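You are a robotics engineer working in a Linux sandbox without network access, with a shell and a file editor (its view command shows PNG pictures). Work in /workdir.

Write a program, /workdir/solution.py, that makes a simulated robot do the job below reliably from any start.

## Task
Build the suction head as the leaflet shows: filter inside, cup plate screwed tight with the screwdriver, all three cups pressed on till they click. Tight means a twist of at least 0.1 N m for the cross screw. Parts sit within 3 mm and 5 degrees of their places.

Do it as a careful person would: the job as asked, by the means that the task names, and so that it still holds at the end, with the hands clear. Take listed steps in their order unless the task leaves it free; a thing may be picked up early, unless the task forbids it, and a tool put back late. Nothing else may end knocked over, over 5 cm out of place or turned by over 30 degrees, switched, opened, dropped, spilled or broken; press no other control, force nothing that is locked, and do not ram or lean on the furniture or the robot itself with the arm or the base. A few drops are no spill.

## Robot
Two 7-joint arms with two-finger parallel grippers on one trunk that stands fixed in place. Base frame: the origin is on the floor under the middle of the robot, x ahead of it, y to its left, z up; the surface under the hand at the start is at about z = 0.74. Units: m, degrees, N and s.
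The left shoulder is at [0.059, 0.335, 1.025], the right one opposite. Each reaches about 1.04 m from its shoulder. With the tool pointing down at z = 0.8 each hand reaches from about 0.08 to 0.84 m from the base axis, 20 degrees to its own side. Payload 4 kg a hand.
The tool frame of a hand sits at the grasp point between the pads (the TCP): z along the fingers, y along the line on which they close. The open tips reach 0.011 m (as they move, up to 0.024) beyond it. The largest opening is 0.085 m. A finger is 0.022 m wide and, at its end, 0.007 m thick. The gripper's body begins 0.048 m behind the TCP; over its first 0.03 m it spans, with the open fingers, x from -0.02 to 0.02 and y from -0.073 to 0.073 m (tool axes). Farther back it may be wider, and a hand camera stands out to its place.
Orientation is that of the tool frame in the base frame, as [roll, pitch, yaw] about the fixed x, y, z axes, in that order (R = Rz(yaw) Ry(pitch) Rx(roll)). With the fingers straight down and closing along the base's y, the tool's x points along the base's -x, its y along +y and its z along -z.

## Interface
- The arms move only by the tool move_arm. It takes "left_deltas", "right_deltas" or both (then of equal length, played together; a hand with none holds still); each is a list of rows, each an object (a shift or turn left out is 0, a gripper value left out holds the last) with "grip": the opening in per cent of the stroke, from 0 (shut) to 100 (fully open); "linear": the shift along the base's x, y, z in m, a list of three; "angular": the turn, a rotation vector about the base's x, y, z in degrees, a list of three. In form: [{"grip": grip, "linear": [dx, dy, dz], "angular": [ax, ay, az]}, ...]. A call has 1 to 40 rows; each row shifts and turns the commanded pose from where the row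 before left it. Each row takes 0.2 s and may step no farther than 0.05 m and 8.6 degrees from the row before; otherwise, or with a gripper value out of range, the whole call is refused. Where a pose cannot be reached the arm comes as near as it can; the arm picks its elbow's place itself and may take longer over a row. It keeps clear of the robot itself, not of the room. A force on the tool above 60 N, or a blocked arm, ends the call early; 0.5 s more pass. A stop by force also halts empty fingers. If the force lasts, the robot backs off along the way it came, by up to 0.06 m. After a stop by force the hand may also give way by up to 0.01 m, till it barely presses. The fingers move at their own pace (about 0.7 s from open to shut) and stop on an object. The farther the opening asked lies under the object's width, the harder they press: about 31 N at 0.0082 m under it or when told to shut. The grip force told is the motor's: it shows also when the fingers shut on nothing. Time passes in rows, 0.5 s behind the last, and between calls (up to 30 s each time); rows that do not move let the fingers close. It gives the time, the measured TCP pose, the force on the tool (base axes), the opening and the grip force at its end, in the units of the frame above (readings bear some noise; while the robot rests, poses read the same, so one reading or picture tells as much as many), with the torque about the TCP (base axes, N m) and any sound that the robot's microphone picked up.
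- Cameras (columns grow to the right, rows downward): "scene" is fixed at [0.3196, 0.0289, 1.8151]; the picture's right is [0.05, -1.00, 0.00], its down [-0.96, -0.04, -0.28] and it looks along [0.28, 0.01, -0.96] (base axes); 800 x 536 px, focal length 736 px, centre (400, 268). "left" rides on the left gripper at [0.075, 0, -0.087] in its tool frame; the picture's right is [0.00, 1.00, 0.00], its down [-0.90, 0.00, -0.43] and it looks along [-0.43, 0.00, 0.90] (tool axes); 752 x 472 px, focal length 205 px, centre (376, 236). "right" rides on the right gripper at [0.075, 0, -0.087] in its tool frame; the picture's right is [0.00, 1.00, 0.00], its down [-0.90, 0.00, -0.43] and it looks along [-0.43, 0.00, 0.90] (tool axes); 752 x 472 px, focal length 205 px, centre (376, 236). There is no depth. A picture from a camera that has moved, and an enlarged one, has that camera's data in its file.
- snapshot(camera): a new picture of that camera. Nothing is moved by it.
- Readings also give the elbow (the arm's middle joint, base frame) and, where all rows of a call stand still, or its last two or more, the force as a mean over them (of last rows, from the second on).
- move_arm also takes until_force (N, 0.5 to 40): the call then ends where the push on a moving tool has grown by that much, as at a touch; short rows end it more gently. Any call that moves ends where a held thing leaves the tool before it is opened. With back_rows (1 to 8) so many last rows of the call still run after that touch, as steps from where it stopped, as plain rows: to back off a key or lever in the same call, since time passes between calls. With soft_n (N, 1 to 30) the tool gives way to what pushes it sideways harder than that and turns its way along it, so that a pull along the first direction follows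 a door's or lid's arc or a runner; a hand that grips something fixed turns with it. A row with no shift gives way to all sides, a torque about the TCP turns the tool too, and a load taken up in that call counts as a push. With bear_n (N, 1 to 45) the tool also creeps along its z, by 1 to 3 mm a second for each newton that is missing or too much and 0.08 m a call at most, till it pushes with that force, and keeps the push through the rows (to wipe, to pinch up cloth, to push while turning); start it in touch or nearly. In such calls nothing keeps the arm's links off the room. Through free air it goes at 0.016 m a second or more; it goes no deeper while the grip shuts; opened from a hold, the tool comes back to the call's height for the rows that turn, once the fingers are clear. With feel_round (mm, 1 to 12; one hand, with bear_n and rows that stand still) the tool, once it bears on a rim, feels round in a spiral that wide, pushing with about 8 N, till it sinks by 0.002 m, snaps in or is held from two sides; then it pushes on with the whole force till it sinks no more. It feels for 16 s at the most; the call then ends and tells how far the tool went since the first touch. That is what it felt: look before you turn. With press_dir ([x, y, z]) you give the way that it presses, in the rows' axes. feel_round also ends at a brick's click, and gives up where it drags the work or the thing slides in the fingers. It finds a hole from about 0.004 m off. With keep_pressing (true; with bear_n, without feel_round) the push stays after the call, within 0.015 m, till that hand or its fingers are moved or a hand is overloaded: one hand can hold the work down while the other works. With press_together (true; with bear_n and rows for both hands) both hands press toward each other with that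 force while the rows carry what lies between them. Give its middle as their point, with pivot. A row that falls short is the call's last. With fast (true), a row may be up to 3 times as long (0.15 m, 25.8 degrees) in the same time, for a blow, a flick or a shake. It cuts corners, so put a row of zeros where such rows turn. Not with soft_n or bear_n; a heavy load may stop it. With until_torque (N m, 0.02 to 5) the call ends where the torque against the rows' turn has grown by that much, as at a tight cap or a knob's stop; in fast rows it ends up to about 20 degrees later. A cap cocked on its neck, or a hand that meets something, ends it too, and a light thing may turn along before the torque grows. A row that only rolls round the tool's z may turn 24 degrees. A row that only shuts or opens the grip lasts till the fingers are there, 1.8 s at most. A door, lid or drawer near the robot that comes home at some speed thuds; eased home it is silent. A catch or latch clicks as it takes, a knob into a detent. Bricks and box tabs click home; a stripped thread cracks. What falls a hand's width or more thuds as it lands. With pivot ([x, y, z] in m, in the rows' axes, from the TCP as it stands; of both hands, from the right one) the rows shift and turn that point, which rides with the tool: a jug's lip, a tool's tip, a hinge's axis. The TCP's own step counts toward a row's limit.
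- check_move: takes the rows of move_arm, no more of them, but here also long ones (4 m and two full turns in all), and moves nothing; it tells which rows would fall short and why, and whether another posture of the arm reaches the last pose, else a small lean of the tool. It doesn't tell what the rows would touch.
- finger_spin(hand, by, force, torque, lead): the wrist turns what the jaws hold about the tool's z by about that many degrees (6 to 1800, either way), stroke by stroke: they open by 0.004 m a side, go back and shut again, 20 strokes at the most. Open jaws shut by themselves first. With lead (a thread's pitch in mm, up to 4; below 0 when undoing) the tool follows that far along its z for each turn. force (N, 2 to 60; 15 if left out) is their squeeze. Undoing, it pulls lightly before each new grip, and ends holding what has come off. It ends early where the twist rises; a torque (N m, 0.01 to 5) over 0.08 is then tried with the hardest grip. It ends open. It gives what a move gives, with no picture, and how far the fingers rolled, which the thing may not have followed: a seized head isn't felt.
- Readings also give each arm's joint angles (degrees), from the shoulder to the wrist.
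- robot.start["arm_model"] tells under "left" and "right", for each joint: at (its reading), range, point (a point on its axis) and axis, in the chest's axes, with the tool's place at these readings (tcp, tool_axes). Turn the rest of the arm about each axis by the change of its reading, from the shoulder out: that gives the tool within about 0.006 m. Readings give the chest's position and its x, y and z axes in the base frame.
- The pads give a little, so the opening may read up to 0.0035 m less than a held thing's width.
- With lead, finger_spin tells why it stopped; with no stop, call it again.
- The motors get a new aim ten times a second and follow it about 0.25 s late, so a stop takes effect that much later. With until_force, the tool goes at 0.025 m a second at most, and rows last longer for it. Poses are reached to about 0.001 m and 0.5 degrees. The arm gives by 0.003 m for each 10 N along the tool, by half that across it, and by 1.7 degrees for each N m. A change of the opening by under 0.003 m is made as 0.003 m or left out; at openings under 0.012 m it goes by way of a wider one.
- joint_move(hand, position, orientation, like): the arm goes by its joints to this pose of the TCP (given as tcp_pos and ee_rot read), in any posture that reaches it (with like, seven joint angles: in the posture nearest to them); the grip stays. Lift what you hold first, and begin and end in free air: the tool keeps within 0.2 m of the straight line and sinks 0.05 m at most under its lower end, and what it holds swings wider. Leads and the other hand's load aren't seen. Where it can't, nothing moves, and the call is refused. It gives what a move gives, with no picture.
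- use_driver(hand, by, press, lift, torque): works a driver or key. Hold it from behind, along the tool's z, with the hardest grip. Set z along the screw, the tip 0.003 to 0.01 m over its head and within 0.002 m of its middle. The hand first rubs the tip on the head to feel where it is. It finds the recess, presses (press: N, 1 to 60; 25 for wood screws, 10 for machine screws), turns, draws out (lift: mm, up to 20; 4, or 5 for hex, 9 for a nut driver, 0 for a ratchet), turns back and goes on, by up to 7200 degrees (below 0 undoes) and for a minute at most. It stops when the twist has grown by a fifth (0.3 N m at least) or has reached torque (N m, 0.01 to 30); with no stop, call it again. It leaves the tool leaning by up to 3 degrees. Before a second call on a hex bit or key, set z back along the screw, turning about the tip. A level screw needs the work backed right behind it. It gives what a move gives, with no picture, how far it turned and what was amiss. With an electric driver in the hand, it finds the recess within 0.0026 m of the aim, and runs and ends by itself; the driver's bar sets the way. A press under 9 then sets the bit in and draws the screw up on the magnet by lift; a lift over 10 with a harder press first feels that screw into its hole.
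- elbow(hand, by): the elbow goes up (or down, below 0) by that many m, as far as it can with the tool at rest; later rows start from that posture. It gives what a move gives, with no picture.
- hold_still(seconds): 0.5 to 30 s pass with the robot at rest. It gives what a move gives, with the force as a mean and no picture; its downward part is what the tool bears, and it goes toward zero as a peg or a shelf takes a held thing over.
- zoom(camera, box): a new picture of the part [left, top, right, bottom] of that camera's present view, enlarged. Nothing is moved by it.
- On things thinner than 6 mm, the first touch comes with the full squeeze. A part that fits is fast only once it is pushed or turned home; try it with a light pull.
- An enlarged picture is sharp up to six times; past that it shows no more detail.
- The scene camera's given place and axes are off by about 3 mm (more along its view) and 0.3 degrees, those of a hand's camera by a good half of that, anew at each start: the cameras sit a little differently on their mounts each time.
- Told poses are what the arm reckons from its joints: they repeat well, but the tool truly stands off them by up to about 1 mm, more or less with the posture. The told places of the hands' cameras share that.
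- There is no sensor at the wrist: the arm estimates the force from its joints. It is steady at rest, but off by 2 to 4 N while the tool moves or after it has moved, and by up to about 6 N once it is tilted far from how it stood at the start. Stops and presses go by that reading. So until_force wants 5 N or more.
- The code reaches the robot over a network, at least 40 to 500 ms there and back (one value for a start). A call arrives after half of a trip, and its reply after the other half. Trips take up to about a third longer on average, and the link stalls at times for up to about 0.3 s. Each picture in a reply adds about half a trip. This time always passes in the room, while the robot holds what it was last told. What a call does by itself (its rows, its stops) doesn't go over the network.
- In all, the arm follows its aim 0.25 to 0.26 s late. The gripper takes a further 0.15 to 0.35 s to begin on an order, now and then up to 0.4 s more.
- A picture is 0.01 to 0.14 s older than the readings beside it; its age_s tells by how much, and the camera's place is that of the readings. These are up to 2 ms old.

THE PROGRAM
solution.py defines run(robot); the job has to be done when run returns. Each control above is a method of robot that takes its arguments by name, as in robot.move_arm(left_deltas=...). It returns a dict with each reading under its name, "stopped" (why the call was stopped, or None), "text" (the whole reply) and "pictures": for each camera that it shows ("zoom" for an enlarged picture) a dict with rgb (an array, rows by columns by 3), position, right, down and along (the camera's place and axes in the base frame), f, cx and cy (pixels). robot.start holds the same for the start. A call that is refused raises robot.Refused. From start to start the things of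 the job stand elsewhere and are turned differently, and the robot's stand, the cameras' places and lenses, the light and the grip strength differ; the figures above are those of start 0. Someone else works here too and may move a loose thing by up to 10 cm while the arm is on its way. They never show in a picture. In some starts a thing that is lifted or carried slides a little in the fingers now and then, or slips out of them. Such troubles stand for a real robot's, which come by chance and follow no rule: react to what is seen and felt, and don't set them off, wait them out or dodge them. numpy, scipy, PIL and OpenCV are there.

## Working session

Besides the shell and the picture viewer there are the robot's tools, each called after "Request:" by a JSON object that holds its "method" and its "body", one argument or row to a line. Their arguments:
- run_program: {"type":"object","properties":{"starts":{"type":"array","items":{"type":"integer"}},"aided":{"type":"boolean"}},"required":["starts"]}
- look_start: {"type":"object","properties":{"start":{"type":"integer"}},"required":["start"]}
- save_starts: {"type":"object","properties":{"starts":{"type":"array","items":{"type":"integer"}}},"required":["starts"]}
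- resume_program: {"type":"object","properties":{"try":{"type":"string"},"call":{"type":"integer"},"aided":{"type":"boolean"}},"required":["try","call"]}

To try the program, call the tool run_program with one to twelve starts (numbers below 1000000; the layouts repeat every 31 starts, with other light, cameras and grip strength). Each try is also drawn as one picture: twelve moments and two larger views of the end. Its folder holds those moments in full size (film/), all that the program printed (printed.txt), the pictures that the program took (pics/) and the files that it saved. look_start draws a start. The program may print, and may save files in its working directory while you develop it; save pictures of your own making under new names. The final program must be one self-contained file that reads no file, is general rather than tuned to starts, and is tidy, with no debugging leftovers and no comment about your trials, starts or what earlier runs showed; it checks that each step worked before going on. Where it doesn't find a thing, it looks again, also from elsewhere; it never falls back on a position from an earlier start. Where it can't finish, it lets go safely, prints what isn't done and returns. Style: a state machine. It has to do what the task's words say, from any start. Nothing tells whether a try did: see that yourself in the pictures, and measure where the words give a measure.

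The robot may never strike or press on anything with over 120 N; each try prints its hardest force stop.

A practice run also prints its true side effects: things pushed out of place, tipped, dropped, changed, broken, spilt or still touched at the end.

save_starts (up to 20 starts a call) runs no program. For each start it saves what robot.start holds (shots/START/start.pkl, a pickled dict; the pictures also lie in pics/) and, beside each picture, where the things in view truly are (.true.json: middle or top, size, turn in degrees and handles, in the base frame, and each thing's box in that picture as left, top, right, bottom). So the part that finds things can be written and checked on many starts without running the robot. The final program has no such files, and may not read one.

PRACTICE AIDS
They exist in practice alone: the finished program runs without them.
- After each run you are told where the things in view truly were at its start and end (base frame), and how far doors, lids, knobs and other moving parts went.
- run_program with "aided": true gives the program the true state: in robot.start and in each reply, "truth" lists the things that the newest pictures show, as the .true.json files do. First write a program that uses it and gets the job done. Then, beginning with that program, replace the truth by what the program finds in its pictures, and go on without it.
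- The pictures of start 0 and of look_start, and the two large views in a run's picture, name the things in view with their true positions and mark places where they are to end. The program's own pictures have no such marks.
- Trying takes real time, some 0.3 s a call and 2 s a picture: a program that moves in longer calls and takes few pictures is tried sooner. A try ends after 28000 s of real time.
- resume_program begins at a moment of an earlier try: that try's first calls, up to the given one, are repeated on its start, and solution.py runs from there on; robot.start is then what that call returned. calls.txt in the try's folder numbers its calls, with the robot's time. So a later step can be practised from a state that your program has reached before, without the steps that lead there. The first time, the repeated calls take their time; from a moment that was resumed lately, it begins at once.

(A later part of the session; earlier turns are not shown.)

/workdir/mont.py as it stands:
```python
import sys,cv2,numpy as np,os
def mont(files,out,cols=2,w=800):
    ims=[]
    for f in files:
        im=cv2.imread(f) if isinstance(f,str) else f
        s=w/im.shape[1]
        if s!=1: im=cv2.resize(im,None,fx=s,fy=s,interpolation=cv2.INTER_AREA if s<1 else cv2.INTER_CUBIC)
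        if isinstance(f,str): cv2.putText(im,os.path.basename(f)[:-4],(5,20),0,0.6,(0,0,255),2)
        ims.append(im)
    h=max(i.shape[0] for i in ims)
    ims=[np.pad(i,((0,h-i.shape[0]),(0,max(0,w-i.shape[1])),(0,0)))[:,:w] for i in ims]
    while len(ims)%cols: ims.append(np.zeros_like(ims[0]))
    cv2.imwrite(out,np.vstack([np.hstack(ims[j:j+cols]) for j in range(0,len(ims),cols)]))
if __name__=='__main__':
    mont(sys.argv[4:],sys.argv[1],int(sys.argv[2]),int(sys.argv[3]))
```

```bash
cd /workdir && cat src/60_hands*
```

```text
# ----------------------------------------------------------- finding and handling

STROKE_TURN = 270
LOOKOUTS = ((0.0, 0.1, 170), (-0.15, 0.2, 30))
TILES = sorted(box((-0.33, -0.11, 0.11, 0.3), (-0.45, -0.2, 0.08, 0.36), [-HOUSING_TOP]), key=np.linalg.norm)


def probing(pitch, rings):
    """Level offsets from the middle outward, on a grid of triangles."""
    grid = [pitch * (i * X + j * heading(60)) for i, j in itertools.product(range(-rings, rings + 1), repeat=2)]
    return sorted((p for p in grid if np.linalg.norm(p) < pitch * (rings + 0.01)), key=np.linalg.norm)


class Worker:
    """The skills that the job's steps are made of: to find, take, carry, set in and put down."""

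    def __init__(self, robot):
        readings = dict(robot.start)
        self.left, self.right = self.arms = [Arm(robot, name, readings) for name in ("left", "right")]
        self.scene = Camera(robot, "scene")
        self.bench, self.last_taken, self.tried = None, None, []

    def other(self, arm):
        return self.right if arm is self.left else self.left

    # Getting about

    def travel(self, arm, goal, alone=True):
        """Takes a hand to a pose by the lowest way that clears the bench."""
        if near(arm.pose, goal, 0.003, 2):
            return
        if alone and not near(self.other(arm).pose, self.other(arm).parking, 0.01, 5):
            self.travel(self.other(arm), self.other(arm).parking, alone=False)
        relief, points = self.bench.relief(), arm.points()
        aside = pose([0.45, 0.15 * arm.side, 0.9], tool_axes(120 * arm.side))
        for by_way_of, height in itertools.product(([], arm.parkings[:1], [aside]), np.arange(0.03, 0.2, 0.02)):
            way = [arm.within_reach(raised(T, max(0, TABLE + height - apply(T, points)[:, 2].min())))
                   for T in (arm.pose, *by_way_of, goal)]
            cruise = arm.path(way, 0.012, 4)[len(arm.path(way[:1], 0.012, 4)) - 1:]
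            if all(relief.room(apply(raised(T, -0.012), points)) == 0.012 for T in cruise) and arm.can_follow(way + [goal]):
                return arm.go(*way, goal, step=0.015 if arm.load else 0.045)
        raise Setback(f"the {arm.name} hand has no clear way")

    def park(self):
        for arm in self.arms:
            self.travel(arm, arm.parking, alone=False)

    # Finding

    def overview(self, point=None, radius=None):
        return self.scene.look(point, radius, hidden=self.left.solids + self.right.solids)

    def scan(self, look, passed_over):
        """Notes the loose things that one camera shows; look(point, radius) takes its pictures."""
        bench, whole = self.bench, look()
        for kind, guesses in bench.coloured_spots(whole, passed_over):
            known = [t for t in bench.all(kind) if any(apart(t.middle, foot) < 0.008 for foot, _ in guesses)]
            if not passed_over or bench.unseen(kind):
                middle = np.mean([foot for foot, _ in guesses], axis=0) + 0.02 * Z
                thing = known[0] if known else bench.recognise(kind, look(middle, kind.radius + 0.03), guesses, 0.007)
                if thing:
                    bench.note(thing)
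        examined = [screw.middle for screw in bench.all(SCREW)] + bench.misses
        for tile in apply(bench.housing, TILES):
            if bench.unseen(SCREW) and angle(tile - whole.position, -Z) < 55:
                for foot in bench.small_marks(look(tile, 0.16))[:5]:
                    if bench.unseen(SCREW) and all(apart(foot, p) > 0.01 for p in examined):
                        examined.append(foot)
                        screw = bench.recognise(SCREW, look(foot, 0.03), [(foot, None)], 0.003)
                        if screw and all(apart(screw.middle, miss) > 0.01 for miss in bench.misses):
                            bench.note(screw)

    def survey(self):
        """Finds the loose things with the scene camera and, while some are missing, with the hands' cameras."""
        self.park()
        self.scan(self.overview, [])
        for (x, y, yaw), arm in itertools.product(LOOKOUTS, self.arms):
            if any(self.bench.unseen(kind) for kind in KINDS):
                lookout = pose(origin(self.bench.housing) + [x, y * arm.side, 0.14], tool_axes(yaw * arm.side))
                self.travel(arm, arm.within_reach(lookout))
                self.scan(arm.look, list(self.bench.loose))

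    def find(self, kind):
        self.survey()
        if not self.bench.all(kind):
            self.bench.misses = []
            raise Setback(f"no {kind.name} is to be seen")
        return self.bench.all(kind)

    def look_again(self, arm, thing):
        """A close look at a thing under the hand; returns it as it now lies."""
        kind = thing.kind
        hint = bearing(thing.pose[:3, 0] if kind is CUP_PLATE else thing.axis)
        floors = [floor for floor in self.bench.floors(kind, thing.middle) if abs(floor - thing.floor) < 0.02]
        guesses = [(np.append(thing.middle[:2], floor), hint) for floor in floors or [thing.floor]]
        self.bench.forget(thing)
        seen = self.bench.recognise(kind, arm.look(thing.middle, kind.radius + 0.012), guesses, 0.004, thing)
        if not seen:
            self.bench.misses.append(thing.middle)
            raise Setback(f"the {kind.name} is not where it was")
        self.bench.note(seen)
        return seen

    def confirm(self, kind, seats):
        """Looks which of these seats hold their part, and records those; returns whether the kind is complete."""
        if kind is SCREW:
            self.travel(self.left, pose(origin(self.bench.housing) + 0.08 * Z, tool_axes(180)))
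            view = self.left.look(origin(self.bench.housing), 0.05)
        else:
            self.park()
            view = self.overview(origin(self.bench.housing), 0.1)
        self.bench.mounted = [thing for thing in self.bench.mounted if thing.kind is not kind]
        for seat in seats:
            seen, quality = fit([view], SEATED_LOOKS[kind], seat, (0.002, 0.002, 0), rounds=5)
            if quality > Bench.LEAST_QUALITY[kind] and apart(origin(seen), origin(seat)) < min(0.003, kind.width / 7):
                self.bench.mounted.append(Thing(kind, seat))
        return not self.bench.free_seats(kind)

    # Taking

    def plan(self, thing, goals, arms, for_good=True, limit=np.inf, more=()):
        """The best grasp that brings a thing to one of the goals: for good, or just to another place."""
        return best_grasp(arms, thing, grasps_on(thing, for_good), goals, self.bench.relief(thing, more), self.tried, limit)

    def take(self, thing, plan):
        """Takes a thing by the grasp that plan(thing) gives; returns the arm, or None if there is no grasp."""
        for looks in range(4):
            grasp = plan(thing)
            if not grasp:
                return None
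            arm = grasp.arm
            if looks and hovers(arm, grasp):
                break
            try:
                if abs(arm.opening - grasp.opening) > 0.002:
                    arm.grip(grasp.opening)
                self.travel(arm, arm.within_reach(raised(grasp.pose, HOVER)))
            except Setback:
                self.tried.append(grasp.pose)
                raise
            if looks < 3:
                thing = self.look_again(arm, thing)
        self.tried.append(grasp.pose)
        self.close_on(thing, grasp)
        self.last_taken = thing
        arm.lift(0.02, step=0.008)
        return arm

    def close_on(self, thing, grasp):
        arm, kind = grasp.arm, thing.kind
        if abs(arm.opening - grasp.opening) > 0.002:
            arm.grip(grasp.opening)
        arm.go_exactly(raised(grasp.pose, HOVER - 0.005))
        self.bench.forget(thing)
        arm.lower(HOVER - 0.005, 10, 0.004)
        if origin(arm.pose)[2] > origin(grasp.pose)[2] + 0.004:
            raise Setback(f"the fingers met something on their way to the {kind.name}")
        rise = 0.0
        if kind is SCREW and thing.lies and arm.lower(0.004, 5, 0.001):
            rise = origin(arm.pose)[2] + 0.001 - origin(grasp.pose)[2]
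            arm.lift(0.001)
        arm.go_exactly(raised(grasp.pose, rise))
        hold = inverse(raised(arm.pose, -rise)) @ thing.pose
        arm.grip(0)
        least, most = (0.005, 0.021) if kind is SCREW else (0.55 * kind.width, kind.width + 0.003)
        if not least < arm.opening < most:
            arm.grip(grasp.opening)
            raise Setback(f"the fingers did not close on the {kind.name}")
        arm.load = Thing(kind, shifted(hold, -apply(hold, kind.grip_at * Z)[1] * Y))

    def check_load(self, arm):
        """Measures how the load sits in the fingers; returns the picture."""
        kind = arm.load.kind
        view = arm.look(arm.held.along(0.3 * kind.length), kind.radius + 0.02)
        pivot = pose(arm.load.along(kind.grip_at))
        squeeze = np.diag([1, min(1, arm.opening / kind.width) if kind is SUCTION_CUP else 1, 1, 1])
        looks = [(name, moved(squeeze @ inverse(pivot) @ arm.load.pose, solids))
                 for name, solids in HELD_LOOKS.get(kind, kind.looks)]
        shift = np.array((0.0015, 0.0007, 0.0002) if kind is SCREW else (0.002, 0.0007, 0.0015))
        T, quality = max((fit([view], looks, arm.pose @ pivot, k * shift, k * np.array((1, 3, 2.5)), arm.pose[:3, :3], rounds=5)
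                          for k in (0.5, 1, 1.5)), key=lambda result: result[1])
        arm.load = Thing(kind, inverse(arm.pose) @ T @ inverse(pivot) @ arm.load.pose, quality)
        if quality < 0.33:
            raise Setback(f"the {kind.name} sits askew in the fingers")
        return view

    # Giving up the load

    def choose_goal(self, arm, goals):
        _, goal = best_goal(arm, arm.load.pose, max(arm.opening, arm.load.kind.width) + 0.006, goals, self.bench.relief())
        if goal is None:
            raise Setback(f"the {arm.load.kind.name} cannot be brought to its place as it is held")
        return goal

    def bring(self, arm, goal, height, marks=None):
        """Carries the load to this height over the goal; returns the goal as the marks round it show it there."""
        self.travel(arm, raised(goal @ inverse(arm.load.pose), height))
        view = self.check_load(arm)
        if not marks:
            return goal
        seen, quality = fit([view], marks, goal, (0.002, 0.002, 0), hidden=arm.held.solids, rounds=5)
        return seen if quality > 0.35 else goal

    def set_in(self, arm, goal, depth, slack, offsets):
        """Lowers the load into a seat of this depth till it is within the slack of the goal, trying each offset."""
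        for offset in offsets:
            seat = shifted(goal, offset) @ inverse(arm.load.pose)
            arm.go_exactly(raised(seat, depth + 0.003))
            arm.lower(depth + 0.006)
            if origin(arm.pose)[2] < origin(seat)[2] + slack:
                return
            arm.lift(origin(seat)[2] + depth + 0.003 - origin(arm.pose)[2], step=0.004)
        raise Setback(f"the {arm.load.kind.name} does not go in")

    def release(self, arm, play=0.008):
        """Opens the fingers a little and lifts them off."""
        arm.let_go(max(arm.opening, arm.load.kind.width) + play)
        arm.lift(HOVER, step=0.01)

    def put_down(self, arm, goals):
        goal = self.choose_goal(arm, goals)
        self.travel(arm, raised(goal @ inverse(arm.load.pose), 0.02))
        arm.lower(0.033)
        self.release(arm)

    def move_aside(self, thing, side):
        """Moves a thing to a spare place, where either hand can take it well; returns whether it could."""
        places = spare_places(thing.kind, self.bench.relief(), side)
        arm = self.take(thing, lambda seen: self.plan(seen, places, self.arms, for_good=False))
        if arm:
            self.put_down(arm, places)
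        return bool(arm)

    def fetch(self, kind, goals, arms=None):
        """Takes a thing so that it can go to one of the goals, moving awkward ones or their neighbours first."""
        arms = arms or self.arms
        side = min(arms, key=lambda arm: apart(arm.shoulder, origin(goals[0][0]))).side
        for limit in (9, 14, 19, np.inf):
            things = self.find(kind)
            plans = [(grasp.cost, i) for i, thing in enumerate(things) if (grasp := self.plan(thing, goals, arms, limit=limit))]
            if plans:
                arm = self.take(things[min(plans)[1]], lambda seen: self.plan(seen, goals, arms, limit=limit + 3))
                if arm:
                    return arm
                continue
            neighbours = [t for t in self.bench.loose if t.kind not in (kind, DRIVER)
                          and any(apart(t.middle, thing.middle) < t.kind.radius + 0.06 for thing in things)]
            any(self.move_aside(thing, side) for thing in things + neighbours)
        for thing in self.bench.all(kind):
            self.bench.forget(thing)
        raise Setback(f"there is no way to take the {kind.name}")

    def hand_over(self, giver, hold, width):
        """The other hand takes the screwdriver, to hold it in this way where it is so wide."""
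        taker = self.other(giver)
        taker.grip(width + 0.025)
        self.travel(taker, backed(giver.held.pose @ inverse(hold), 0.08), alone=False)
        view = taker.look(giver.held.middle, 0.1)
        to_middle = pose(0.11 * Z)
        looks = [(name, moved(inverse(to_middle), solids)) for name, solids in HELD_LOOKS[DRIVER]]
        seen, quality = fit([view], looks, giver.held.pose @ to_middle, (0.0015, 0.0015, 0.001), (1, 1, 0),
                            giver.held.pose[:3, :3], giver.solids[:6], rounds=5)
        if quality < 0.3:
            raise Setback("the screwdriver does not show where it should be held")
        grasp = seen @ inverse(to_middle) @ inverse(hold)
        taker.go_exactly(backed(grasp, 0.06))
        taker.move(grasp, step=0.004, until_force=8)
        if not near(taker.pose, grasp, 0.004, 3):
            taker.go(backed(taker.pose, 0.08))
            raise Setback("the fingers met the screwdriver too early")
        taker.grip(0)
        if abs(taker.opening - width) > 0.004:
            taker.grip(width + 0.025)
            taker.go(backed(taker.pose, 0.08))
            raise Setback("the fingers did not close on the screwdriver")
        taker.load = Thing(DRIVER, hold)
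        giver.let_go(giver.opening + 0.025)
        giver.go(backed(giver.pose, 0.09), step=0.02)

    # Cups

    def push_home(self, arm, seat):
        """Presses on a loose cup with the shut fingers."""
        arm.grip(0)
        rim = apply(raised(seat, LOOSE_CUP - CUP_SEAT), SUCTION_CUP.length * Z)
        touches = [backed(pose(rim, tool_axes(yaw) @ turn(Y, pitch)), fingertip(0))
                   for pitch in (0, -10, 10, -20, 20) for yaw in range(0, 360, 15)]
        touch = min(touches, key=lambda T: arm.strain(T) + angle(T[:3, 2], -Z) / 5 + difference(arm.pose, T)[1] / 90)
        self.travel(arm, raised(touch, 0.005))
        arm.lower(0.025)
        arm.press(origin(touch)[2] - 0.02)
        arm.lift(HOVER)

    def straighten(self, arm, seat, grasp):
        """Sets a cup upright, as it has some play on its nipple; returns whether it stands straight."""
        for _ in range(5):
            arm.grip(SUCTION_CUP.width + 0.013)
            self.travel(arm, raised(grasp, HOVER))
            view = arm.look(apply(seat, 0.02 * Z), 0.04)
            seen, quality = fit([view], SUCTION_CUP.looks, seat, (0.0003, 0.0003, 0.0005), (4, 4, 0), rounds=5)
            if quality < 0.45 or angle(seen[:3, 2], Z) < 2.3:
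                return quality >= 0.45
            lean = SUCTION_CUP.grip_at * seen[:3, 2] * [1, 1, 0]
            arm.go_exactly(shifted(grasp, lean + 0.025 * Z))
            arm.lower(0.025, 10, 0.004)
            arm.grip(0)
            arm.go(shifted(arm.pose, -lean - 0.0015 * unit(lean)), step=0.002)
        arm.grip(SUCTION_CUP.width + 0.013)
        return False

    # Driving

    def driver_axes(self, arm, head):
        """How to hold the screwdriver at a stroke's start: upright, or leaning as far as the arm's length asks."""
        boss = apply(self.bench.housing, (BOSS_TOP + 0.015) * Z)
        toward = np.cross(Z, unit((arm.shoulder - head) * [1, 1, 0]))
        yaw = arm.posture(pose(head + 0.16 * Z, tool_axes(0)))[3] + STROKE_TURN / 2 + 5
        R = tool_axes(yaw) @ arm.load.pose[:3, :3]
        for lean in range(12):
            leaning = swing(R[:, 2], turn(toward, lean) @ Z) @ R
            poses = [pose(boss, leaning)] + [pose(head, leaning @ turn(Z, -a)) for a in range(0, STROKE_TURN + 1, 45)]
            if all(arm.posture(T @ inverse(arm.load.pose))[0] < 0.725 for T in poses):
                break
        return leaning

    def find_bit(self, arm, R):
        """Measures where the bit is: by a touch on the plate's boss, and in a picture with the boss behind it."""
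        boss = apply(self.bench.housing, BOSS_TOP * Z)
        self.travel(arm, pose(boss + 0.012 * Z, R) @ inverse(arm.load.pose))
        for _ in range(3):
            if not arm.lower(0.025, 5, 0.001):
                raise Setback("the bit does not touch the plate")
            excess = origin(arm.held.pose)[2] - boss[2]
            arm.load = Thing(DRIVER, arm.load.pose @ pose(-excess * Z))
            if abs(excess) < 0.0006:
                break
        arm.lift(0.01)
        view, held = arm.look(origin(arm.held.pose), 0.03), arm.held.pose
        seen, quality = held, 0.0
        for slide, spin in itertools.product((0, -0.004, 0.004, -0.008, 0.008, -0.012, 0.012), (0, 45)):
            T = shifted(held, slide * arm.pose[:3, 0]) @ pose(rotation=turn(Z, spin))
            if quality < 0.65:
                result = fit([view], [("dark", WINGS)], T, (0.002, 0.0015, 0), (0, 0, 20), arm.pose[:3, :3], moved(T, BLADE))
                seen, quality = max(result, (seen, quality), key=lambda pair: pair[1])
        if quality < 0.4:
            raise Setback("the bit does not show where it should be")
        tip = apply(inverse(arm.pose), origin(seen))
        arm.load = Thing(DRIVER, pose(tip, swing(arm.load.axis, arm.load.along(0.165) - tip) @ arm.load.pose[:3, :3]))

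    def set_bit(self, arm, head, R):
        """Lowers the bit into the recess of the screw head at this point."""
        arm.go(*[pose(head + height * Z, R) @ inverse(arm.load.pose) for height in (0.022, 0.005)], step=0.012)
        arm.rest()
        miss = (head - origin(arm.held.pose)) * [1, 1, 0]
        if np.linalg.norm(miss) > 0.0005:
            arm.go(shifted(arm.pose, miss - 0.001 * Z))
        arm.lower(0.016, 5, 0.001)

    def find_head(self, arm, seat):
        """The top of the screw that stands in this seat, as the driving hand sees it, or None."""
        top = apply(seat, SCREW.length * Z)
        self.find_bit(arm, self.driver_axes(arm, top))
        self.travel(arm, pose(top + 0.035 * Z, self.driver_axes(arm, top)) @ inverse(arm.load.pose))
        seen, quality = fit([arm.look(top, 0.03)], SEATED_LOOKS[SCREW], seat, (0.002, 0.002, 0),
                            hidden=arm.held.solids, rounds=5)
        return apply(seen, SCREW.length * Z) if quality > 0.48 else None

    def drive(self, arm, head):
        """Drives the screw whose head stood at this point, stroke by stroke, till it is down and the twist rises."""
        def left_to_go():
            return origin(arm.held.pose)[2] - (head[2] - RECESS - SCREW_TRAVEL)

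        least = SCREW_TRAVEL
        for _ in range(14):
            self.find_bit(arm, self.driver_axes(arm, head))
            R = self.driver_axes(arm, head)
            self.set_bit(arm, head, R)
            risen = arm.twist(head, R[:, 2], STROKE_TURN, 8.2 if min(least, left_to_go()) > 0.0016 else 3.0)
            least = min(least, left_to_go())
            tight = risen and left_to_go() < 0.0012 and arm.twist(head, R[:, 2], 24, 2.0)
            arm.lift(0.03, step=0.006)
            if tight:
                return
        raise Setback("the screw does not get tight")
```

```bash
cd /workdir && cat src/70_job*; cat build.sh resume.sh; cat dev/debug.py; cat dev/inject.py
```

```text
# ---------------------------------------------------------------------- the job

WORK_AREA = box(np.linspace(0.35, 0.85, 9), np.linspace(-0.25, 0.4, 9), [TABLE])
HANDOVER = pose([0.42, -0.06, 0.805], axes([0, 1, 1], Z))
HANDLE_HOLD = inverse(pose(0.155 * Z, axes(-Z, Y)))


class Job(Worker):
    """The state machine. Each state returns the next one; after a Setback it is entered anew by way of recover."""
    PATIENCE = 24

    def __init__(self, robot):
        super().__init__(robot)
        self.interrupted, self.felt_home = None, {CUP_PLATE: [], SUCTION_CUP: []}
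        self.head, self.tight = None, 0
        self.driver_home, self.blade_hold = None, None

    def run(self):
        state, visits = self.get_ready, Counter()
        while state:
            visits[state] += 1
            if visits[state] > self.PATIENCE:
                state = self.give_up
            try:
                following = state()
            except Setback as setback:
                print(f"{state.__name__}: {setback}")
                if state != self.recover:
                    self.interrupted, visits[self.recover] = state, 0
                following = self.recover
            state = following

    def get_ready(self):
        for arm in self.arms:
            arm.unwind()
            arm.calibrate()
            arm.lift(0.09, step=0.045)
            for arm.parking in arm.parkings:
                arm.go(arm.parking)
                if self.scene.look(hidden=arm.solids).share(WORK_AREA) > 0.95:
                    break
        return self.find_fixtures

    def find_fixtures(self):
        if self.bench:
            self.park()
        self.scene.balance(self.scene.look(np.array([0.5, 0.05, TABLE]), 0.15))
        view = self.scene.look()
        housing, leaflet = find_housing(view), find_leaflet(view)
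        if housing is None or leaflet is None:
            raise Setback("the housing or the leaflet is not to be seen")
        looks = [("red", SEAL), ("dark", TAPPED_HOLES)]
        housing, _ = fit([self.scene.look(origin(housing), 0.06)], looks, housing, (0.002, 0.002, 0))
        self.bench = Bench(housing, leaflet)
        places = []
        for yaw in (60, 240):
            self.travel(self.left, pose(origin(housing) + 0.07 * Z, tool_axes(yaw)))
            T, quality = fit([self.left.look(origin(housing), 0.06)], looks, housing, (0.006, 0.006, 0), (0, 0, 2), rounds=5)
            if quality < 0.4:
                raise Setback("the housing is not where it seemed to be")
            places.append(T)
        error = np.mean([origin(T) for T in places], axis=0) - origin(housing)
        yaw = np.mean([bearing(T[:3, 0]) for T in places])
        self.scene.error = self.scene.error + error
        self.bench = Bench(pose(origin(housing) + error, turn(Z, yaw)), shifted(leaflet, error))
        return self.insert_filter

    def insert_filter(self):
        seats = self.bench.seats(AIR_FILTER)
        if self.confirm(AIR_FILTER, seats):
            return self.clear_round_housing
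        goals = spun(seats)
        arm = self.fetch(AIR_FILTER, goals)
        goal = self.bring(arm, self.choose_goal(arm, goals), 0.045, [("red", moved(pose(FILTER_DEPTH * Z), SEAL))])
        self.set_in(arm, goal, FILTER_DEPTH, 0.004, probing(0.0015, 2))
        self.release(arm)
        return self.insert_filter

    def clear_round_housing(self):
        """Moves away the screws and cups that the growing head would overhang."""
        self.survey()
        bench = self.bench
        head = moved(bench.housing, CUP_PLATE.solids) + [s for seat in bench.seats(SUCTION_CUP) for s in moved(seat, CUP)]
        for thing in bench.all(SCREW) + bench.all(SUCTION_CUP):
            places = spare_places(thing.kind, bench.relief(), 1)
            if apart(thing.middle, origin(bench.housing)) < 0.16:
                now, later = (self.plan(thing, places, self.arms, False, more=more) for more in ((), head))
                if now and (not later or later.cost > now.cost + 2.5) and self.move_aside(thing, 1):
                    return self.clear_round_housing
        return self.seat_plate

    def seat_plate(self):
        if self.confirm(CUP_PLATE, self.felt_home[CUP_PLATE]):
            return self.stand_screw
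        goal = self.bench.housing
        arm = self.fetch(CUP_PLATE, [(goal, 0)])
        self.bring(arm, goal, 0.035)
        self.set_in(arm, goal, 0.014, 0.0025, probing(0.0012, 2))
        self.felt_home[CUP_PLATE] = [goal]
        self.bench.mounted.append(Thing(CUP_PLATE, goal))
        self.release(arm)
        return self.seat_plate

    def stand_screw(self):
        seats = [raised(seat, -SCREW_TRAVEL * (i < self.tight)) for i, seat in enumerate(self.bench.seats(SCREW))]
        if self.confirm(SCREW, seats):
            return self.take_driver
        goals = spun([raised(seat, 0.002) for seat in self.bench.free_seats(SCREW)])
        arm = self.fetch(SCREW, goals)
        if abs(arm.opening - SCREW.width) > 0.002:
            raise Setback("the screw is not held by its head")
        goal = self.bring(arm, self.choose_goal(arm, goals), 0.016, [("dark", [ring(0.0034, PLATE_TOP - 0.0025)])])
        self.set_in(arm, goal, PLATE_TOP - 0.002, 0.003, probing(0.0012, 2))
        self.release(arm, 0.005)
        return self.stand_screw

    def take_driver(self):
        """The right hand lifts the screwdriver by its blade, and the left takes its handle from behind."""
        giver = self.fetch(DRIVER, [(HANDOVER, 0)], [self.right])
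        if self.driver_home is None:
            self.driver_home = self.last_taken.pose
        self.blade_hold = giver.load.pose
        self.travel(giver, HANDOVER @ inverse(giver.load.pose))
        self.hand_over(giver, HANDLE_HOLD, 0.031)
        return self.tighten

    def tighten(self):
        if not self.left.load:
            return self.take_driver
        if self.head is None:
            self.head = self.find_head(self.left, self.bench.seats(SCREW)[self.tight])
        if self.head is None:
            return self.return_driver
        self.drive(self.left, self.head)
        self.head, self.tight = None, self.tight + 1
        return self.tighten if self.tight < SCREW.count else self.return_driver

    def return_driver(self):
        goals = [(raised(self.driver_home, 0.003), 0)]
        if self.left.load:
            self.travel(self.left, HANDOVER @ inverse(self.left.load.pose))
            self.hand_over(self.left, self.blade_hold, DRIVER.width)
            self.put_down(self.right, goals)
        driver, home = self.find(DRIVER)[0], Thing(DRIVER, self.driver_home)
        if apart(driver.middle, home.middle) < 0.015 and angle(driver.axis, home.axis) < 10:
            return self.press_cup if self.tight == SCREW.count else self.stand_screw
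        self.put_down(self.fetch(DRIVER, goals), goals)
        return self.return_driver

    def press_cup(self):
        if self.confirm(SUCTION_CUP, self.felt_home[SUCTION_CUP]):
            print("The suction head is built.")
            return None
        goals = spun(self.bench.free_seats(SUCTION_CUP))
        arm = self.fetch(SUCTION_CUP, goals)
        seat = self.choose_goal(arm, goals)
        nipple = moved(pose(-NIPPLES[0] - CUP_SEAT * Z), BRASS[1:2]) + lathe((-0.005, 0.0078), (0.0005, 0.0078))
        goal = self.bring(arm, seat, 0.032, [("brass", nipple)])
        grasp, clicks = goal @ inverse(arm.load.pose), arm.clicks
        self.set_in(arm, goal, 0.01, 0.012, [np.zeros(3)])
        arm.press(origin(grasp)[2] - 0.004)
        self.release(arm, 0.012)
        if arm.clicks == clicks:
            self.push_home(arm, goal)
        if arm.clicks == clicks:
            raise Setback("the cup does not click")
        self.bench.mounted.append(Thing(SUCTION_CUP, seat))
        self.felt_home[SUCTION_CUP] = [cup.pose for cup in self.bench.built_in(SUCTION_CUP)]
        if not self.straighten(arm, goal, grasp):
            print("A cup may not stand quite straight.")
        return self.press_cup

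    def recover(self):
        """Lifts the hands clear and frees them; only a screwdriver in working hold is kept."""
        for arm in sorted(self.arms, key=lambda arm: bool(arm.load)):
            if self.bench and not near(arm.pose, arm.parking, 0.01, 5):
                arm.lift(HOVER if not arm.load else 0.03)
            if arm.load and arm.load.kind is not DRIVER:
                self.put_down(arm, spare_places(arm.load.kind, self.bench.relief(), arm.side))
            elif arm.load and not near(arm.load.pose, HANDLE_HOLD, 0.05, 30):
                home = self.last_taken.pose if self.driver_home is None else self.driver_home
                self.put_down(arm, [(raised(home, 0.003), 0)])
        return self.interrupted

    def give_up(self):
        """Leaves the hands empty and clear, and tells what is not done."""
        if self.driver_home is not None:
            with suppress(Setback):
                self.return_driver()
        for arm in self.arms:
            with suppress(Setback):
                if arm.load:
                    arm.lower(arm.held.floor - TABLE + 0.005, step=0.005)
                    self.release(arm)
        if self.bench:
            with suppress(Setback):
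                self.park()
        for kind in (AIR_FILTER, CUP_PLATE, SCREW, SUCTION_CUP):
            missing = len(self.bench.free_seats(kind)) if self.bench else kind.count
            if missing:
                print(f"Not done: {missing} x {kind.name} not in place.")
        if self.tight < SCREW.count:
            print(f"Not done: {SCREW.count - self.tight} x screw not tight.")


def run(robot):
    Job(robot).run()
#!/bin/bash
# build.sh [final|extra.py]
cd /workdir
cat src/*.py > solution.py
if [ "$1" != final ]; then cat dev/debug.py >> solution.py; [ -n "$1" ] && cat "$1" >> solution.py; fi
python3 -m py_compile solution.py && wc -l solution.py
#!/bin/bash
# resume.sh RUN CALL [extra.py]
cd /workdir
python3 - "$1" "$2" > /tmp/res.py <<'P'
import sys,glob,base64,zlib
f=sorted(glob.glob('/workdir/runs/%s/states/%s_*.pkl'%tuple(sys.argv[1:3])))[-1]
print('RESUME = (%s, %r)'%(sys.argv[2], base64.b64encode(zlib.compress(open(f,'rb').read())).decode()))
P
[ -n "$3" ] && cat "$3" >> /tmp/res.py
./build.sh /tmp/res.py

# ---- development aids (not part of the final program)
import os, time, pickle, traceback
np.set_printoptions(precision=4, suppress=True, linewidth=200)
DBG = dict(n=0, truth=[], calls=0, t=0)
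os.makedirs('dbg', exist_ok=True)
NAMES = {'air filter': AIR_FILTER, 'cup plate': CUP_PLATE, 'cross screw': SCREW, 'suction cup': SUCTION_CUP, 'cross screwdriver': DRIVER}
import builtins
LOG = open('log.txt', 'w'); MOVES = open('moves.txt', 'w')
def say(*a): builtins.print('[%d %.0fs]' % (DBG['calls'], DBG['t']), *a, file=LOG, flush=True)
def print(*a): say('!!', *a)
class Spy:
    def __init__(s, robot): s._r = robot; s.start = robot.start; s.Refused = robot.Refused
    def __getattr__(s, name):
        f = getattr(s._r, name)
        def g(**kw):
            DBG['calls'] += 1
            r = f(**kw)
            if 'truth' in r and r.get('pictures'): DBG['truth'] = r['truth']
            if 't' in r: DBG['t'] = r['t']
            if 'left_tcp_pos' in r:
                for h in ('left', 'right'):
                    if h + '_deltas' in kw or kw.get('hand') == h:
                        builtins.print(DBG['calls'], name, h, len(kw.get(h + '_deltas', [])), {k: v for k, v in kw.items() if 'deltas' not in k}, [x for x in kw.get(h + '_deltas', [])[:1] if 'grip' in x], r[h + '_tcp_pos'], r[h + '_ee_rot'], 'F', r[h + '_wrist_force'], 'w', r[h + '_opening'], r[h + '_gripper_force'], r[h + '_joint angles'], (r['stopped'] or '')[:70], file=MOVES, flush=True)
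            if name == 'check_move' and 'every row is in reach' not in r['text']: say('   check_move:', r['text'][:160].replace('\n', ' '))
            heard = [l for l in r['text'].split('\n') if 'heard' in l]
            if heard: say('   ', heard)
            if r.get('stopped') and 'as much as was asked' not in r['stopped']: say('   stop:', r['stopped'][:150])
            if name == 'use_driver': say('   ', [l for l in r['text'].split('\n') if not l.startswith(('left', 'right', 'chest', 't:'))])
            return r
        return g
def overlay(view, items, tag):
    DBG['n'] += 1
    im = np.clip(view.rgb * 160, 0, 255).astype(np.uint8)[..., ::-1].copy()
    for solids in items:
        try: p, n = view.outline(solids, count=70)
        except Exception: continue
        for u in view.project(p): cv2.circle(im, (int(u[0] * 8), int(u[1] * 8)), 7, (0, 0, 255), -1, cv2.LINE_AA, 3)
    cv2.putText(im, '%d %s' % (DBG['calls'], tag), (5, 25), 0, 0.8, (0, 255, 255), 2)
    cv2.imwrite('dbg/%03d_%s.jpg' % (DBG['n'], tag.split()[0]), im)
    if KEEP_VIEWS:
        v = View.__new__(View); v.__dict__.update(view.__dict__); v.shades = {}; v.rgb = view.rgb.astype(np.float16)
        pickle.dump(dict(view=v.__dict__, items=items, truth=DBG['truth'], tag=tag, extra=DBG.pop('extra', None)), open('dbg/%03d_%s.pkl' % (DBG['n'], tag.split()[0]), 'wb'))
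KEEP_VIEWS = True
def versus(thing):
    tr = [u for u in DBG['truth'] if NAMES.get(u['name']) is thing.kind]
    m = thing.middle if thing.kind is not CUP_PLATE else apply(thing.pose, [-0.0145, 0, 0.015])
    s = '%s q%.2f at %s tilt %.0f' % (thing.kind.name, thing.quality, m.round(4), angle(thing.axis, Z))
    if thing.kind is CUP_PLATE: s += ' yaw %.1f' % wrap(bearing(thing.pose[:3, 0]) - 90)
    if not tr: return s
    u = min(tr, key=lambda u: np.linalg.norm(np.array(u['centre']) - m))
    return s + ' | off %s tilt %s yaw %s' % (((m - u['centre']) * 1000).round(1), u['tilt'], u['yaw'])
_rec = Bench.recognise
def recognise(self, kind, view, guesses, doubt, before=None):
    keep = dict(Bench.LEAST_QUALITY); Bench.LEAST_QUALITY[kind] = -1
    t = _rec(self, kind, view, guesses, doubt, before); Bench.LEAST_QUALITY.update(keep)
    if t is None: return say('  see: hidden', kind.name)
    who = 'scene' if view.position[2] > 1.3 else 'hand'
    say('  see(%s)' % who, versus(t)); DBG['extra'] = (guesses, enc(self), enc(before))
    overlay(view, [moved(t.pose, s) for _, s in kind.looks], '%s_%s q%.2f' % (who, kind.name, t.quality))
    return t if t.quality > keep[kind] else None
Bench.recognise = recognise
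_look = Camera.look
def look(self, *a, **k):
    DBG['view'] = _look(self, *a, **k); return DBG['view']
Camera.look = look
def wrap_method(cls, name, before=None, after=None):
    f = getattr(cls, name, None)
    if f is None: return
    def g(self, *a, **k):
        if before: before(self, *a, **k)
        r = None
        try:
            r = f(self, *a, **k); return r
        finally:
            if after:
                try: after(self, r, *a, **k)
                except Exception: say(traceback.format_exc())
    g.__name__ = name; setattr(cls, name, g)
def describe(T):
    yaw, lean = yaw_and_lean(T[:3, :3]); return '%s yaw %.0f lean %.0f@%.0f' % (origin(T).round(4), yaw, np.linalg.norm(lean), bearing(-T[:3, 2]))
def before_load(s, arm, *a, **k): DBG['hold'] = arm.load.pose
def after_load(s, r, arm, *a, **k):
    if not arm.load: return
    h = arm.held; d = arm.load.along(h.kind.grip_at) - apply(DBG['hold'], h.kind.grip_at * Z)
    h.quality = arm.load.quality; say('  load', versus(h), 'moved', (d * 1000).round(1), rotation_vector(arm.load.pose[:3, :3] @ DBG['hold'][:3, :3].T).round(1), 'open', arm.opening)
    DBG['extra'] = (arm.pose, DBG['hold'], arm.opening)
    overlay(DBG['view'], [moved(h.pose, s) for _, s in HELD_LOOKS.get(h.kind, h.kind.looks)], 'load_%s q%.2f' % (h.kind.name, h.quality))
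wrap_method(Worker, 'check_load', before_load, after_load)
wrap_method(Worker, 'close_on', lambda s, t, g: say(' grasp', t.kind.name, g.arm.name, describe(g.pose), 'open %.3f cost %.1f' % (g.opening, g.cost)),
            lambda s, r, t, g: say('  closed', g.arm.opening, 'off', ((origin(g.arm.pose) - origin(g.pose)) * 1000).round(1), 'q', g.arm.read('joint angles')))
wrap_method(Worker, 'set_in', lambda s, arm, goal, *a, **k: (say(' set_in', describe(goal @ inverse(arm.load.pose)), 'q', arm.read('joint angles')), DBG.update(goal=goal)), lambda s, *a, **k: DBG.pop('goal', None))
wrap_method(Arm, 'lower', None, lambda arm, r, *a, **k: 'goal' in DBG and arm.load and say('   poke', r, ((origin(arm.held.pose) - origin(DBG['goal'])) * 1000).round(1), arm.read('wrist_force')))
wrap_method(Worker, 'put_down', None, lambda s, r, arm, g: say(' put down', describe(arm.pose)))
wrap_method(Arm, 'calibrate', None, lambda s, r: say('calibrated', s.name, s.camera.error * 1000, s.read('joint angles')))
wrap_method(Job, 'find_fixtures', None, lambda s, r: s.bench and say('housing', origin(s.bench.housing), bearing(s.bench.housing[:3, 0]), s.scene.error))
_fit = fit
def fit(views, looks, T, *a, **k):
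    r = _fit(views, looks, T, *a, **k)
    who = __import__('sys')._getframe(1).f_code.co_name
    if who == 'find_bit': DBG.setdefault('qs', []).append(round(r[1], 2))
    elif who not in ('refit', 'check_load', 'calibrate', '<genexpr>'):
        say('  fit in', who, 'q%.2f' % r[1], 'moved', ((origin(r[0]) - origin(T)) * 1000).round(1), rotation_vector(r[0][:3, :3] @ T[:3, :3].T).round(1), 'to', origin(r[0]).round(4))
        DBG['extra'] = (T, a, k); overlay(views[0], [moved(r[0], s) for _, s in looks], '%s q%.2f' % (who, r[1]))
    return r
def enc(x):
    if isinstance(x, Thing): return ('Thing', x.kind.name, x.pose, x.quality)
    if isinstance(x, Kind): return ('Kind', x.name)
    if isinstance(x, View): return ('View', {**x.__dict__, 'shades': {}, 'rgb': x.rgb.astype(np.float16)})
    if isinstance(x, Bench): return ('Bench', enc(x.__dict__))
    if isinstance(x, list): return [enc(y) for y in x]
    if isinstance(x, dict): return {enc(k): enc(v) for k, v in x.items()}
    return x
def dec(x):
    K = {k.name: k for k in KINDS}
    if isinstance(x, tuple) and isinstance(x[0], str):
        if x[0] == 'Thing': return Thing(K[x[1]], x[2], x[3])
        if x[0] == 'Kind': return K[x[1]]
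        if x[0] == 'View': v = View.__new__(View); v.__dict__.update(x[1]); v.rgb = v.rgb.astype(np.float32); return v
        if x[0] == 'Bench': b = Bench(None, None); b.__dict__.update(dec(x[1])); return b
    if isinstance(x, list): return [dec(y) for y in x]
    if isinstance(x, dict): return {dec(k): dec(v) for k, v in x.items()}
    return x
def dump(job, name):
    os.makedirs('states', exist_ok=True)
    d = {k: enc(v) for k, v in job.__dict__.items() if k not in ('left', 'right', 'arms', 'scene', 'interrupted')}
    cams = [(c.white, c.error) for c in (job.scene, job.left.camera, job.right.camera)]
    pickle.dump(dict(job=d, cams=cams, loads=[enc(a.load) for a in job.arms], state=name), open('states/%d_%s.pkl' % (DBG['calls'], name), 'wb'))
    say('STATE', name)
STATES = 'insert_filter clear_round_housing seat_plate stand_screw take_driver tighten return_driver press_cup give_up'.split()
for _n in STATES: wrap_method(Job, _n, lambda s, _n=_n: dump(s, _n))
RESUME = None
def restore(robot):
    import base64, zlib
    call, blob = RESUME; d = pickle.loads(zlib.decompress(base64.b64decode(blob)))
    job = Job(Spy(robot)); job.__dict__.update(dec(d['job'])); DBG['calls'] = call + 3
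    for c, (w, e) in zip((job.scene, job.left.camera, job.right.camera), d['cams']): c.white, c.error = w, e
    for a, l in zip(job.arms, d['loads']): a.load = dec(l); a.at_rest = False
    job.get_ready = getattr(job, d['state'])
    return job
def tipinfo(arm): return ((origin(arm.held.pose) - DBG['hole']) * 1000).round(1) if arm.load else None
wrap_method(Worker, 'drive', lambda s, arm, head: DBG.update(hole=head))
wrap_method(Worker, 'find_bit', None, lambda s, r, arm, R: arm.load and (say('  bit', (origin(arm.load.pose) * 1000).round(1), 'q', DBG.pop('qs', None), 'lean %.0f' % angle(R[:, 2], Z), arm.read('joint angles')),
            overlay(DBG['view'], [arm.held.solids[-2:]], 'bit')))
wrap_method(Worker, 'set_bit', None, lambda s, r, arm, *a: say('   touch', tipinfo(arm)))
wrap_method(Arm, 'twist', None, lambda arm, r, p, ax, deg, pace: say('   twist', deg, pace, r, tipinfo(arm), arm.read('wrist_force'), 'j7', arm.read('joint angles')[6]))
wrap_method(Arm, 'press', None, lambda arm, r, f: say('   press', arm.clicks, round(1000 * (origin(arm.pose)[2] - f), 1), arm.read('wrist_force'), arm.load and origin(arm.held.pose).round(4)))
def run(robot):
    t0 = time.process_time()
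    try: (restore(robot) if RESUME else Job(Spy(robot))).run()
    except Exception: say('!! CRASH', traceback.format_exc()[-1500:]); builtins.print('CRASH')
    say('cpu', round(time.process_time() - t0))

# ---- test harness: lets go of loads during carries
import random
DROP = dict(p=0.6, most={'filter': 1, 'plate': 1, 'screw': 3, 'cup': 3, 'screwdriver': 2}, n=Counter(), skip_drive=True)
RND = random.Random()
_play = Arm.play
def play(self, rows, **options):
    way = sum(np.linalg.norm(r.get('linear', [0])) for r in rows)
    if self.load and not options and way > 0.06 and len(rows) > 8:
        name = self.load.kind.name
        if DROP['n'][name] < DROP['most'][name] and RND.random() < DROP['p'] * (0.6 if len(rows) == 40 else 1):
            DROP['n'][name] += 1
            k = RND.randrange(len(rows)); rows = [dict(r) for r in rows[:k + 5]]
            rows[k]['grip'] = min(100, (max(self.opening, self.load.kind.width) + 0.02) / STROKE * 100)
            load, self.load = self.load, None
            _play(self, rows); say('!! INJECT', name, describe(self.pose)); self.load = load
            return _play(self, [{'grip': 0}])
    return _play(self, rows, **options)
Arm.play = play
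def after_slip(job, r):
    job.park(); job.scene.look()
    say('!! LANDED', [(u['name'][-6:], [round(x, 3) for x in u['centre']], u['tilt']) for u in DBG['truth']
                      if job.interrupted and NAMES.get(u['name']) is DBG.get('lost')])
_call = Arm.call
def call(self, tool, **k):
    if self.load: DBG['lost'] = self.load.kind
    return _call(self, tool, **k)
Arm.call = call
wrap_method(Job, 'recover', None, after_slip)
if DROP['skip_drive']:
    def drive(self, arm, head): pass
    Worker.drive = drive
```

```bash
cd /workdir && ls runs | tail -12; cat dev/rep.py; cat dev/sheet.py; cat dev/lib.py; sed -n 1,400p runs/030*9*/log.txt | grep -n "screw" | head -50
```

```text
029_start5
029_start6
029_start7
029_start8
030_start11
030_start13
030_start14
030_start2
030_start5
030_start6
030_start8
030_start9
import sys,glob,re
for d in sorted(glob.glob('/workdir/runs/'+sys.argv[1]),key=lambda d:(d.split('_start')[0],int(d.split('start')[1]))):
    print('==',d.split('/')[-1]); last=None; out=[]
    for l in open(d+'/log.txt'):
        if '!!' in l:
            k=l.split('!!')[1]
            if k==last: out[-1][1]+=1
            else: out.append([re.sub(r' \d+s\] !!',']',l.strip()),1])
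            last=k
    for l,n in out: print('  ',l[:int(sys.argv[2]) if len(sys.argv)>2 else 170],'x%d'%n if n>1 else '')
import sys,glob,cv2
sys.path.insert(0,'/workdir')
from mont import mont
# sheet.py cols width glob...
files=[f for g in sys.argv[3:] for f in sorted(glob.glob('/workdir/runs/'+g))]
ims=[]
for f in files:
    im=cv2.imread(f); cv2.putText(im,f.split('/')[3],(5,im.shape[0]-10),0,0.7,(0,255,0),2); ims.append(im)
mont(ims,'/workdir/v/a.png',int(sys.argv[1]),int(sys.argv[2])); print(len(ims))
import glob,pickle,sys,time,json,os
sys.path.insert(0,'/workdir')
from mont import mont
for _f in sorted(glob.glob('/workdir/src/*.py')): exec(compile(open(_f).read(),_f,'exec'))
np.set_printoptions(precision=4,suppress=True,linewidth=200)
def logs():
    for f in sorted(glob.glob('/workdir/runs/0[12]*/log.pkl'),key=lambda f:int(f.split('start')[1].split('/')[0])):
        yield int(f.split('start')[1].split('/')[0]),pickle.load(open(f,'rb'))
def whites(log):
    w={}
    for l in log:
        if l['tag']=='fingers': w[l['cam']]=np.median(l['pic']['rgb'][:250,250:500].reshape(-1,3),0)
        if l['tag']=='tile' and 'scene' not in w: w['scene']=np.median(l['pic']['rgb'].reshape(-1,3),0)
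    return w
def draw(view,items,ctr=None,half=None,k=1):
    im=np.clip(view.rgb*150,0,255).astype(np.uint8)[...,::-1].copy()
    off=np.zeros(2)
    if ctr is not None:
        c=view.project(ctr); h=int(half*view.scale(ctr)); off=np.round(c)-h
        im=cv2.warpAffine(im,np.array([[1,0,-off[0]],[0,1,-off[1]]],float),(2*h,2*h)); k=k/(2*h)
    if k!=1: im=cv2.resize(im,None,fx=k,fy=k,interpolation=cv2.INTER_CUBIC)
    for solids in items:
        p,n=view.outline(solids,count=90)
        for u in (view.project(p)-off+0.5)*k-0.5: cv2.circle(im,(int(u[0]*8),int(u[1]*8)),5,(0,0,255),-1,cv2.LINE_AA,3)
    return im
14:[54 53s]   see(scene) screwdriver q0.65 at [ 0.3867 -0.0938  0.7548] tilt 87
15:[56 53s]   see(scene) screw q0.58 at [0.4824 0.0299 0.7443] tilt 78 | off [-0.6 -0.1  0.3] tilt 78 yaw -11.0
16:[57 53s]   see(scene) screw q0.55 at [0.5988 0.0754 0.824 ] tilt 180 | off [115.8  45.4  80. ] tilt 78 yaw -11.0
48:[181 234s] STATE stand_screw
51:[193 250s]   see(hand) screw q0.57 at [0.4824 0.0305 0.7443] tilt 78 | off [-0.6  0.5  0.3] tilt 78 yaw -11.0
52:[193 250s]  grasp screw left [0.4711 0.0224 0.765 ] yaw 35 lean 0@-180 open 0.018 cost 2.5
54:[212 277s] !! INJECT screw [0.4715 0.0219 0.8958] yaw 35 lean 0@35
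55:[213 278s] !! stand_screw: the screw slipped out of the left hand
56:[218 285s] !! LANDED [(' screw', [0.447, 0.066, 0.744], 78), (' screw', [0.649, -0.061, 0.744], 78)]
57:[218 285s] STATE stand_screw
60:[227 295s]   see(scene) screw q0.57 at [0.447  0.0663 0.7443] tilt 78 | off [0.  0.3 0.3] tilt 78 yaw 87.0
61:[232 302s]   see(hand) screw q0.60 at [0.4481 0.0669 0.7443] tilt 78 | off [1.1 0.9 0.3] tilt 78 yaw 87.0
62:[232 302s]  grasp screw right [0.4343 0.0646 0.765 ] yaw 9 lean 0@-180 open 0.018 cost 3.4
64:[254 337s]   load screw q0.46 at [0.5982 0.0066 0.8408] tilt 2 | off [-0.8 -0.4 -1.2] tilt 2 yaw -68.0 moved [-0.8 -0.3  0.3] [-0.   0.1  1.7] open 0.0109
68:[264 352s] STATE stand_screw
71:[276 365s] !! stand_screw: there is no way to take the screw
72:[277 365s] !! LANDED [(' screw', [0.6, 0.005, 0.824], 0), (' screw', [0.649, -0.061, 0.744], 78)]
73:[277 365s] STATE stand_screw
76:[286 376s]   see(scene) screw q0.52 at [0.5411 0.056  0.7523] tilt 78 | off [-58.9  51.  -71.7] tilt 0 yaw -69.0
77:[289 376s] !! stand_screw: there is no way to take the screw
78:[290 376s] !! LANDED [(' screw', [0.6, 0.005, 0.824], 0), (' screw', [0.649, -0.061, 0.744], 78)]
79:[290 376s] STATE stand_screw
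82:[299 388s]   see(scene) screw q0.53 at [0.5794 0.0478 0.8493] tilt 78 | off [-20.6  42.8  25.3] tilt 0 yaw -69.0
83:[304 397s]   see(hand) screw q0.35 at [0.582  0.056  0.8493] tilt 78 | off [-18.   51.   25.3] tilt 0 yaw -69.0
84:[304 397s] !! stand_screw: the screw is not where it was
85:[309 407s] !! LANDED [(' screw', [0.6, 0.005, 0.824], 0), (' screw', [0.649, -0.061, 0.744], 78)]
86:[309 407s] STATE stand_screw
89:[318 417s]   see(scene) screw q0.52 at [0.5407 0.0555 0.7523] tilt 78 | off [-59.3  50.5 -71.7] tilt 0 yaw -69.0
90:[321 417s] !! stand_screw: there is no way to take the screw
91:[322 417s] !! LANDED [(' screw', [0.6, 0.005, 0.824], 0), (' screw', [0.649, -0.061, 0.744], 78)]
92:[322 417s] STATE stand_screw
95:[331 429s]   see(scene) screw q0.53 at [0.5341 0.059  0.7523] tilt 78 | off [-65.9  54.  -71.7] tilt 0 yaw -69.0
96:[334 429s] !! stand_screw: there is no way to take the screw
97:[335 429s] !! LANDED [(' screw', [0.6, 0.005, 0.824], 0), (' screw', [0.649, -0.061, 0.744], 78)]
98:[335 429s] STATE stand_screw
101:[344 441s]   see(scene) screw q0.45 at [0.5341 0.0094 0.7523] tilt 78 | off [-65.9   4.4 -71.7] tilt 0 yaw -69.0
102:[347 441s] !! stand_screw: there is no way to take the screw
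103:[348 441s] !! LANDED [(' screw', [0.6, 0.005, 0.824], 0), (' screw', [0.649, -0.061, 0.744], 78)]
104:[348 441s] STATE stand_screw
107:[357 453s]   see(scene) screw q0.53 at [0.5342 0.06   0.7523] tilt 78 | off [-65.8  55.  -71.7] tilt 0 yaw -69.0
108:[360 453s] !! stand_screw: there is no way to take the screw
109:[361 453s] !! LANDED [(' screw', [0.6, 0.005, 0.824], 0), (' screw', [0.649, -0.061, 0.744], 78)]
110:[361 453s] STATE stand_screw
113:[370 464s]   see(scene) screw q0.53 at [0.5341 0.0583 0.7523] tilt 78 | off [-65.9  53.3 -71.7] tilt 0 yaw -69.0
114:[373 464s] !! stand_screw: there is no way to take the screw
115:[374 464s] !! LANDED [(' screw', [0.6, 0.005, 0.824], 0), (' screw', [0.649, -0.061, 0.744], 78)]
116:[374 464s] STATE stand_screw
119:[383 476s]   see(scene) screw q0.47 at [0.5342 0.0041 0.7523] tilt 78 | off [-65.8  -0.9 -71.7] tilt 0 yaw -69.0
120:[386 476s] !! stand_screw: there is no way to take the screw
121:[387 476s] !! LANDED [(' screw', [0.6, 0.005, 0.824], 0), (' screw', [0.649, -0.061, 0.744], 78)]
```

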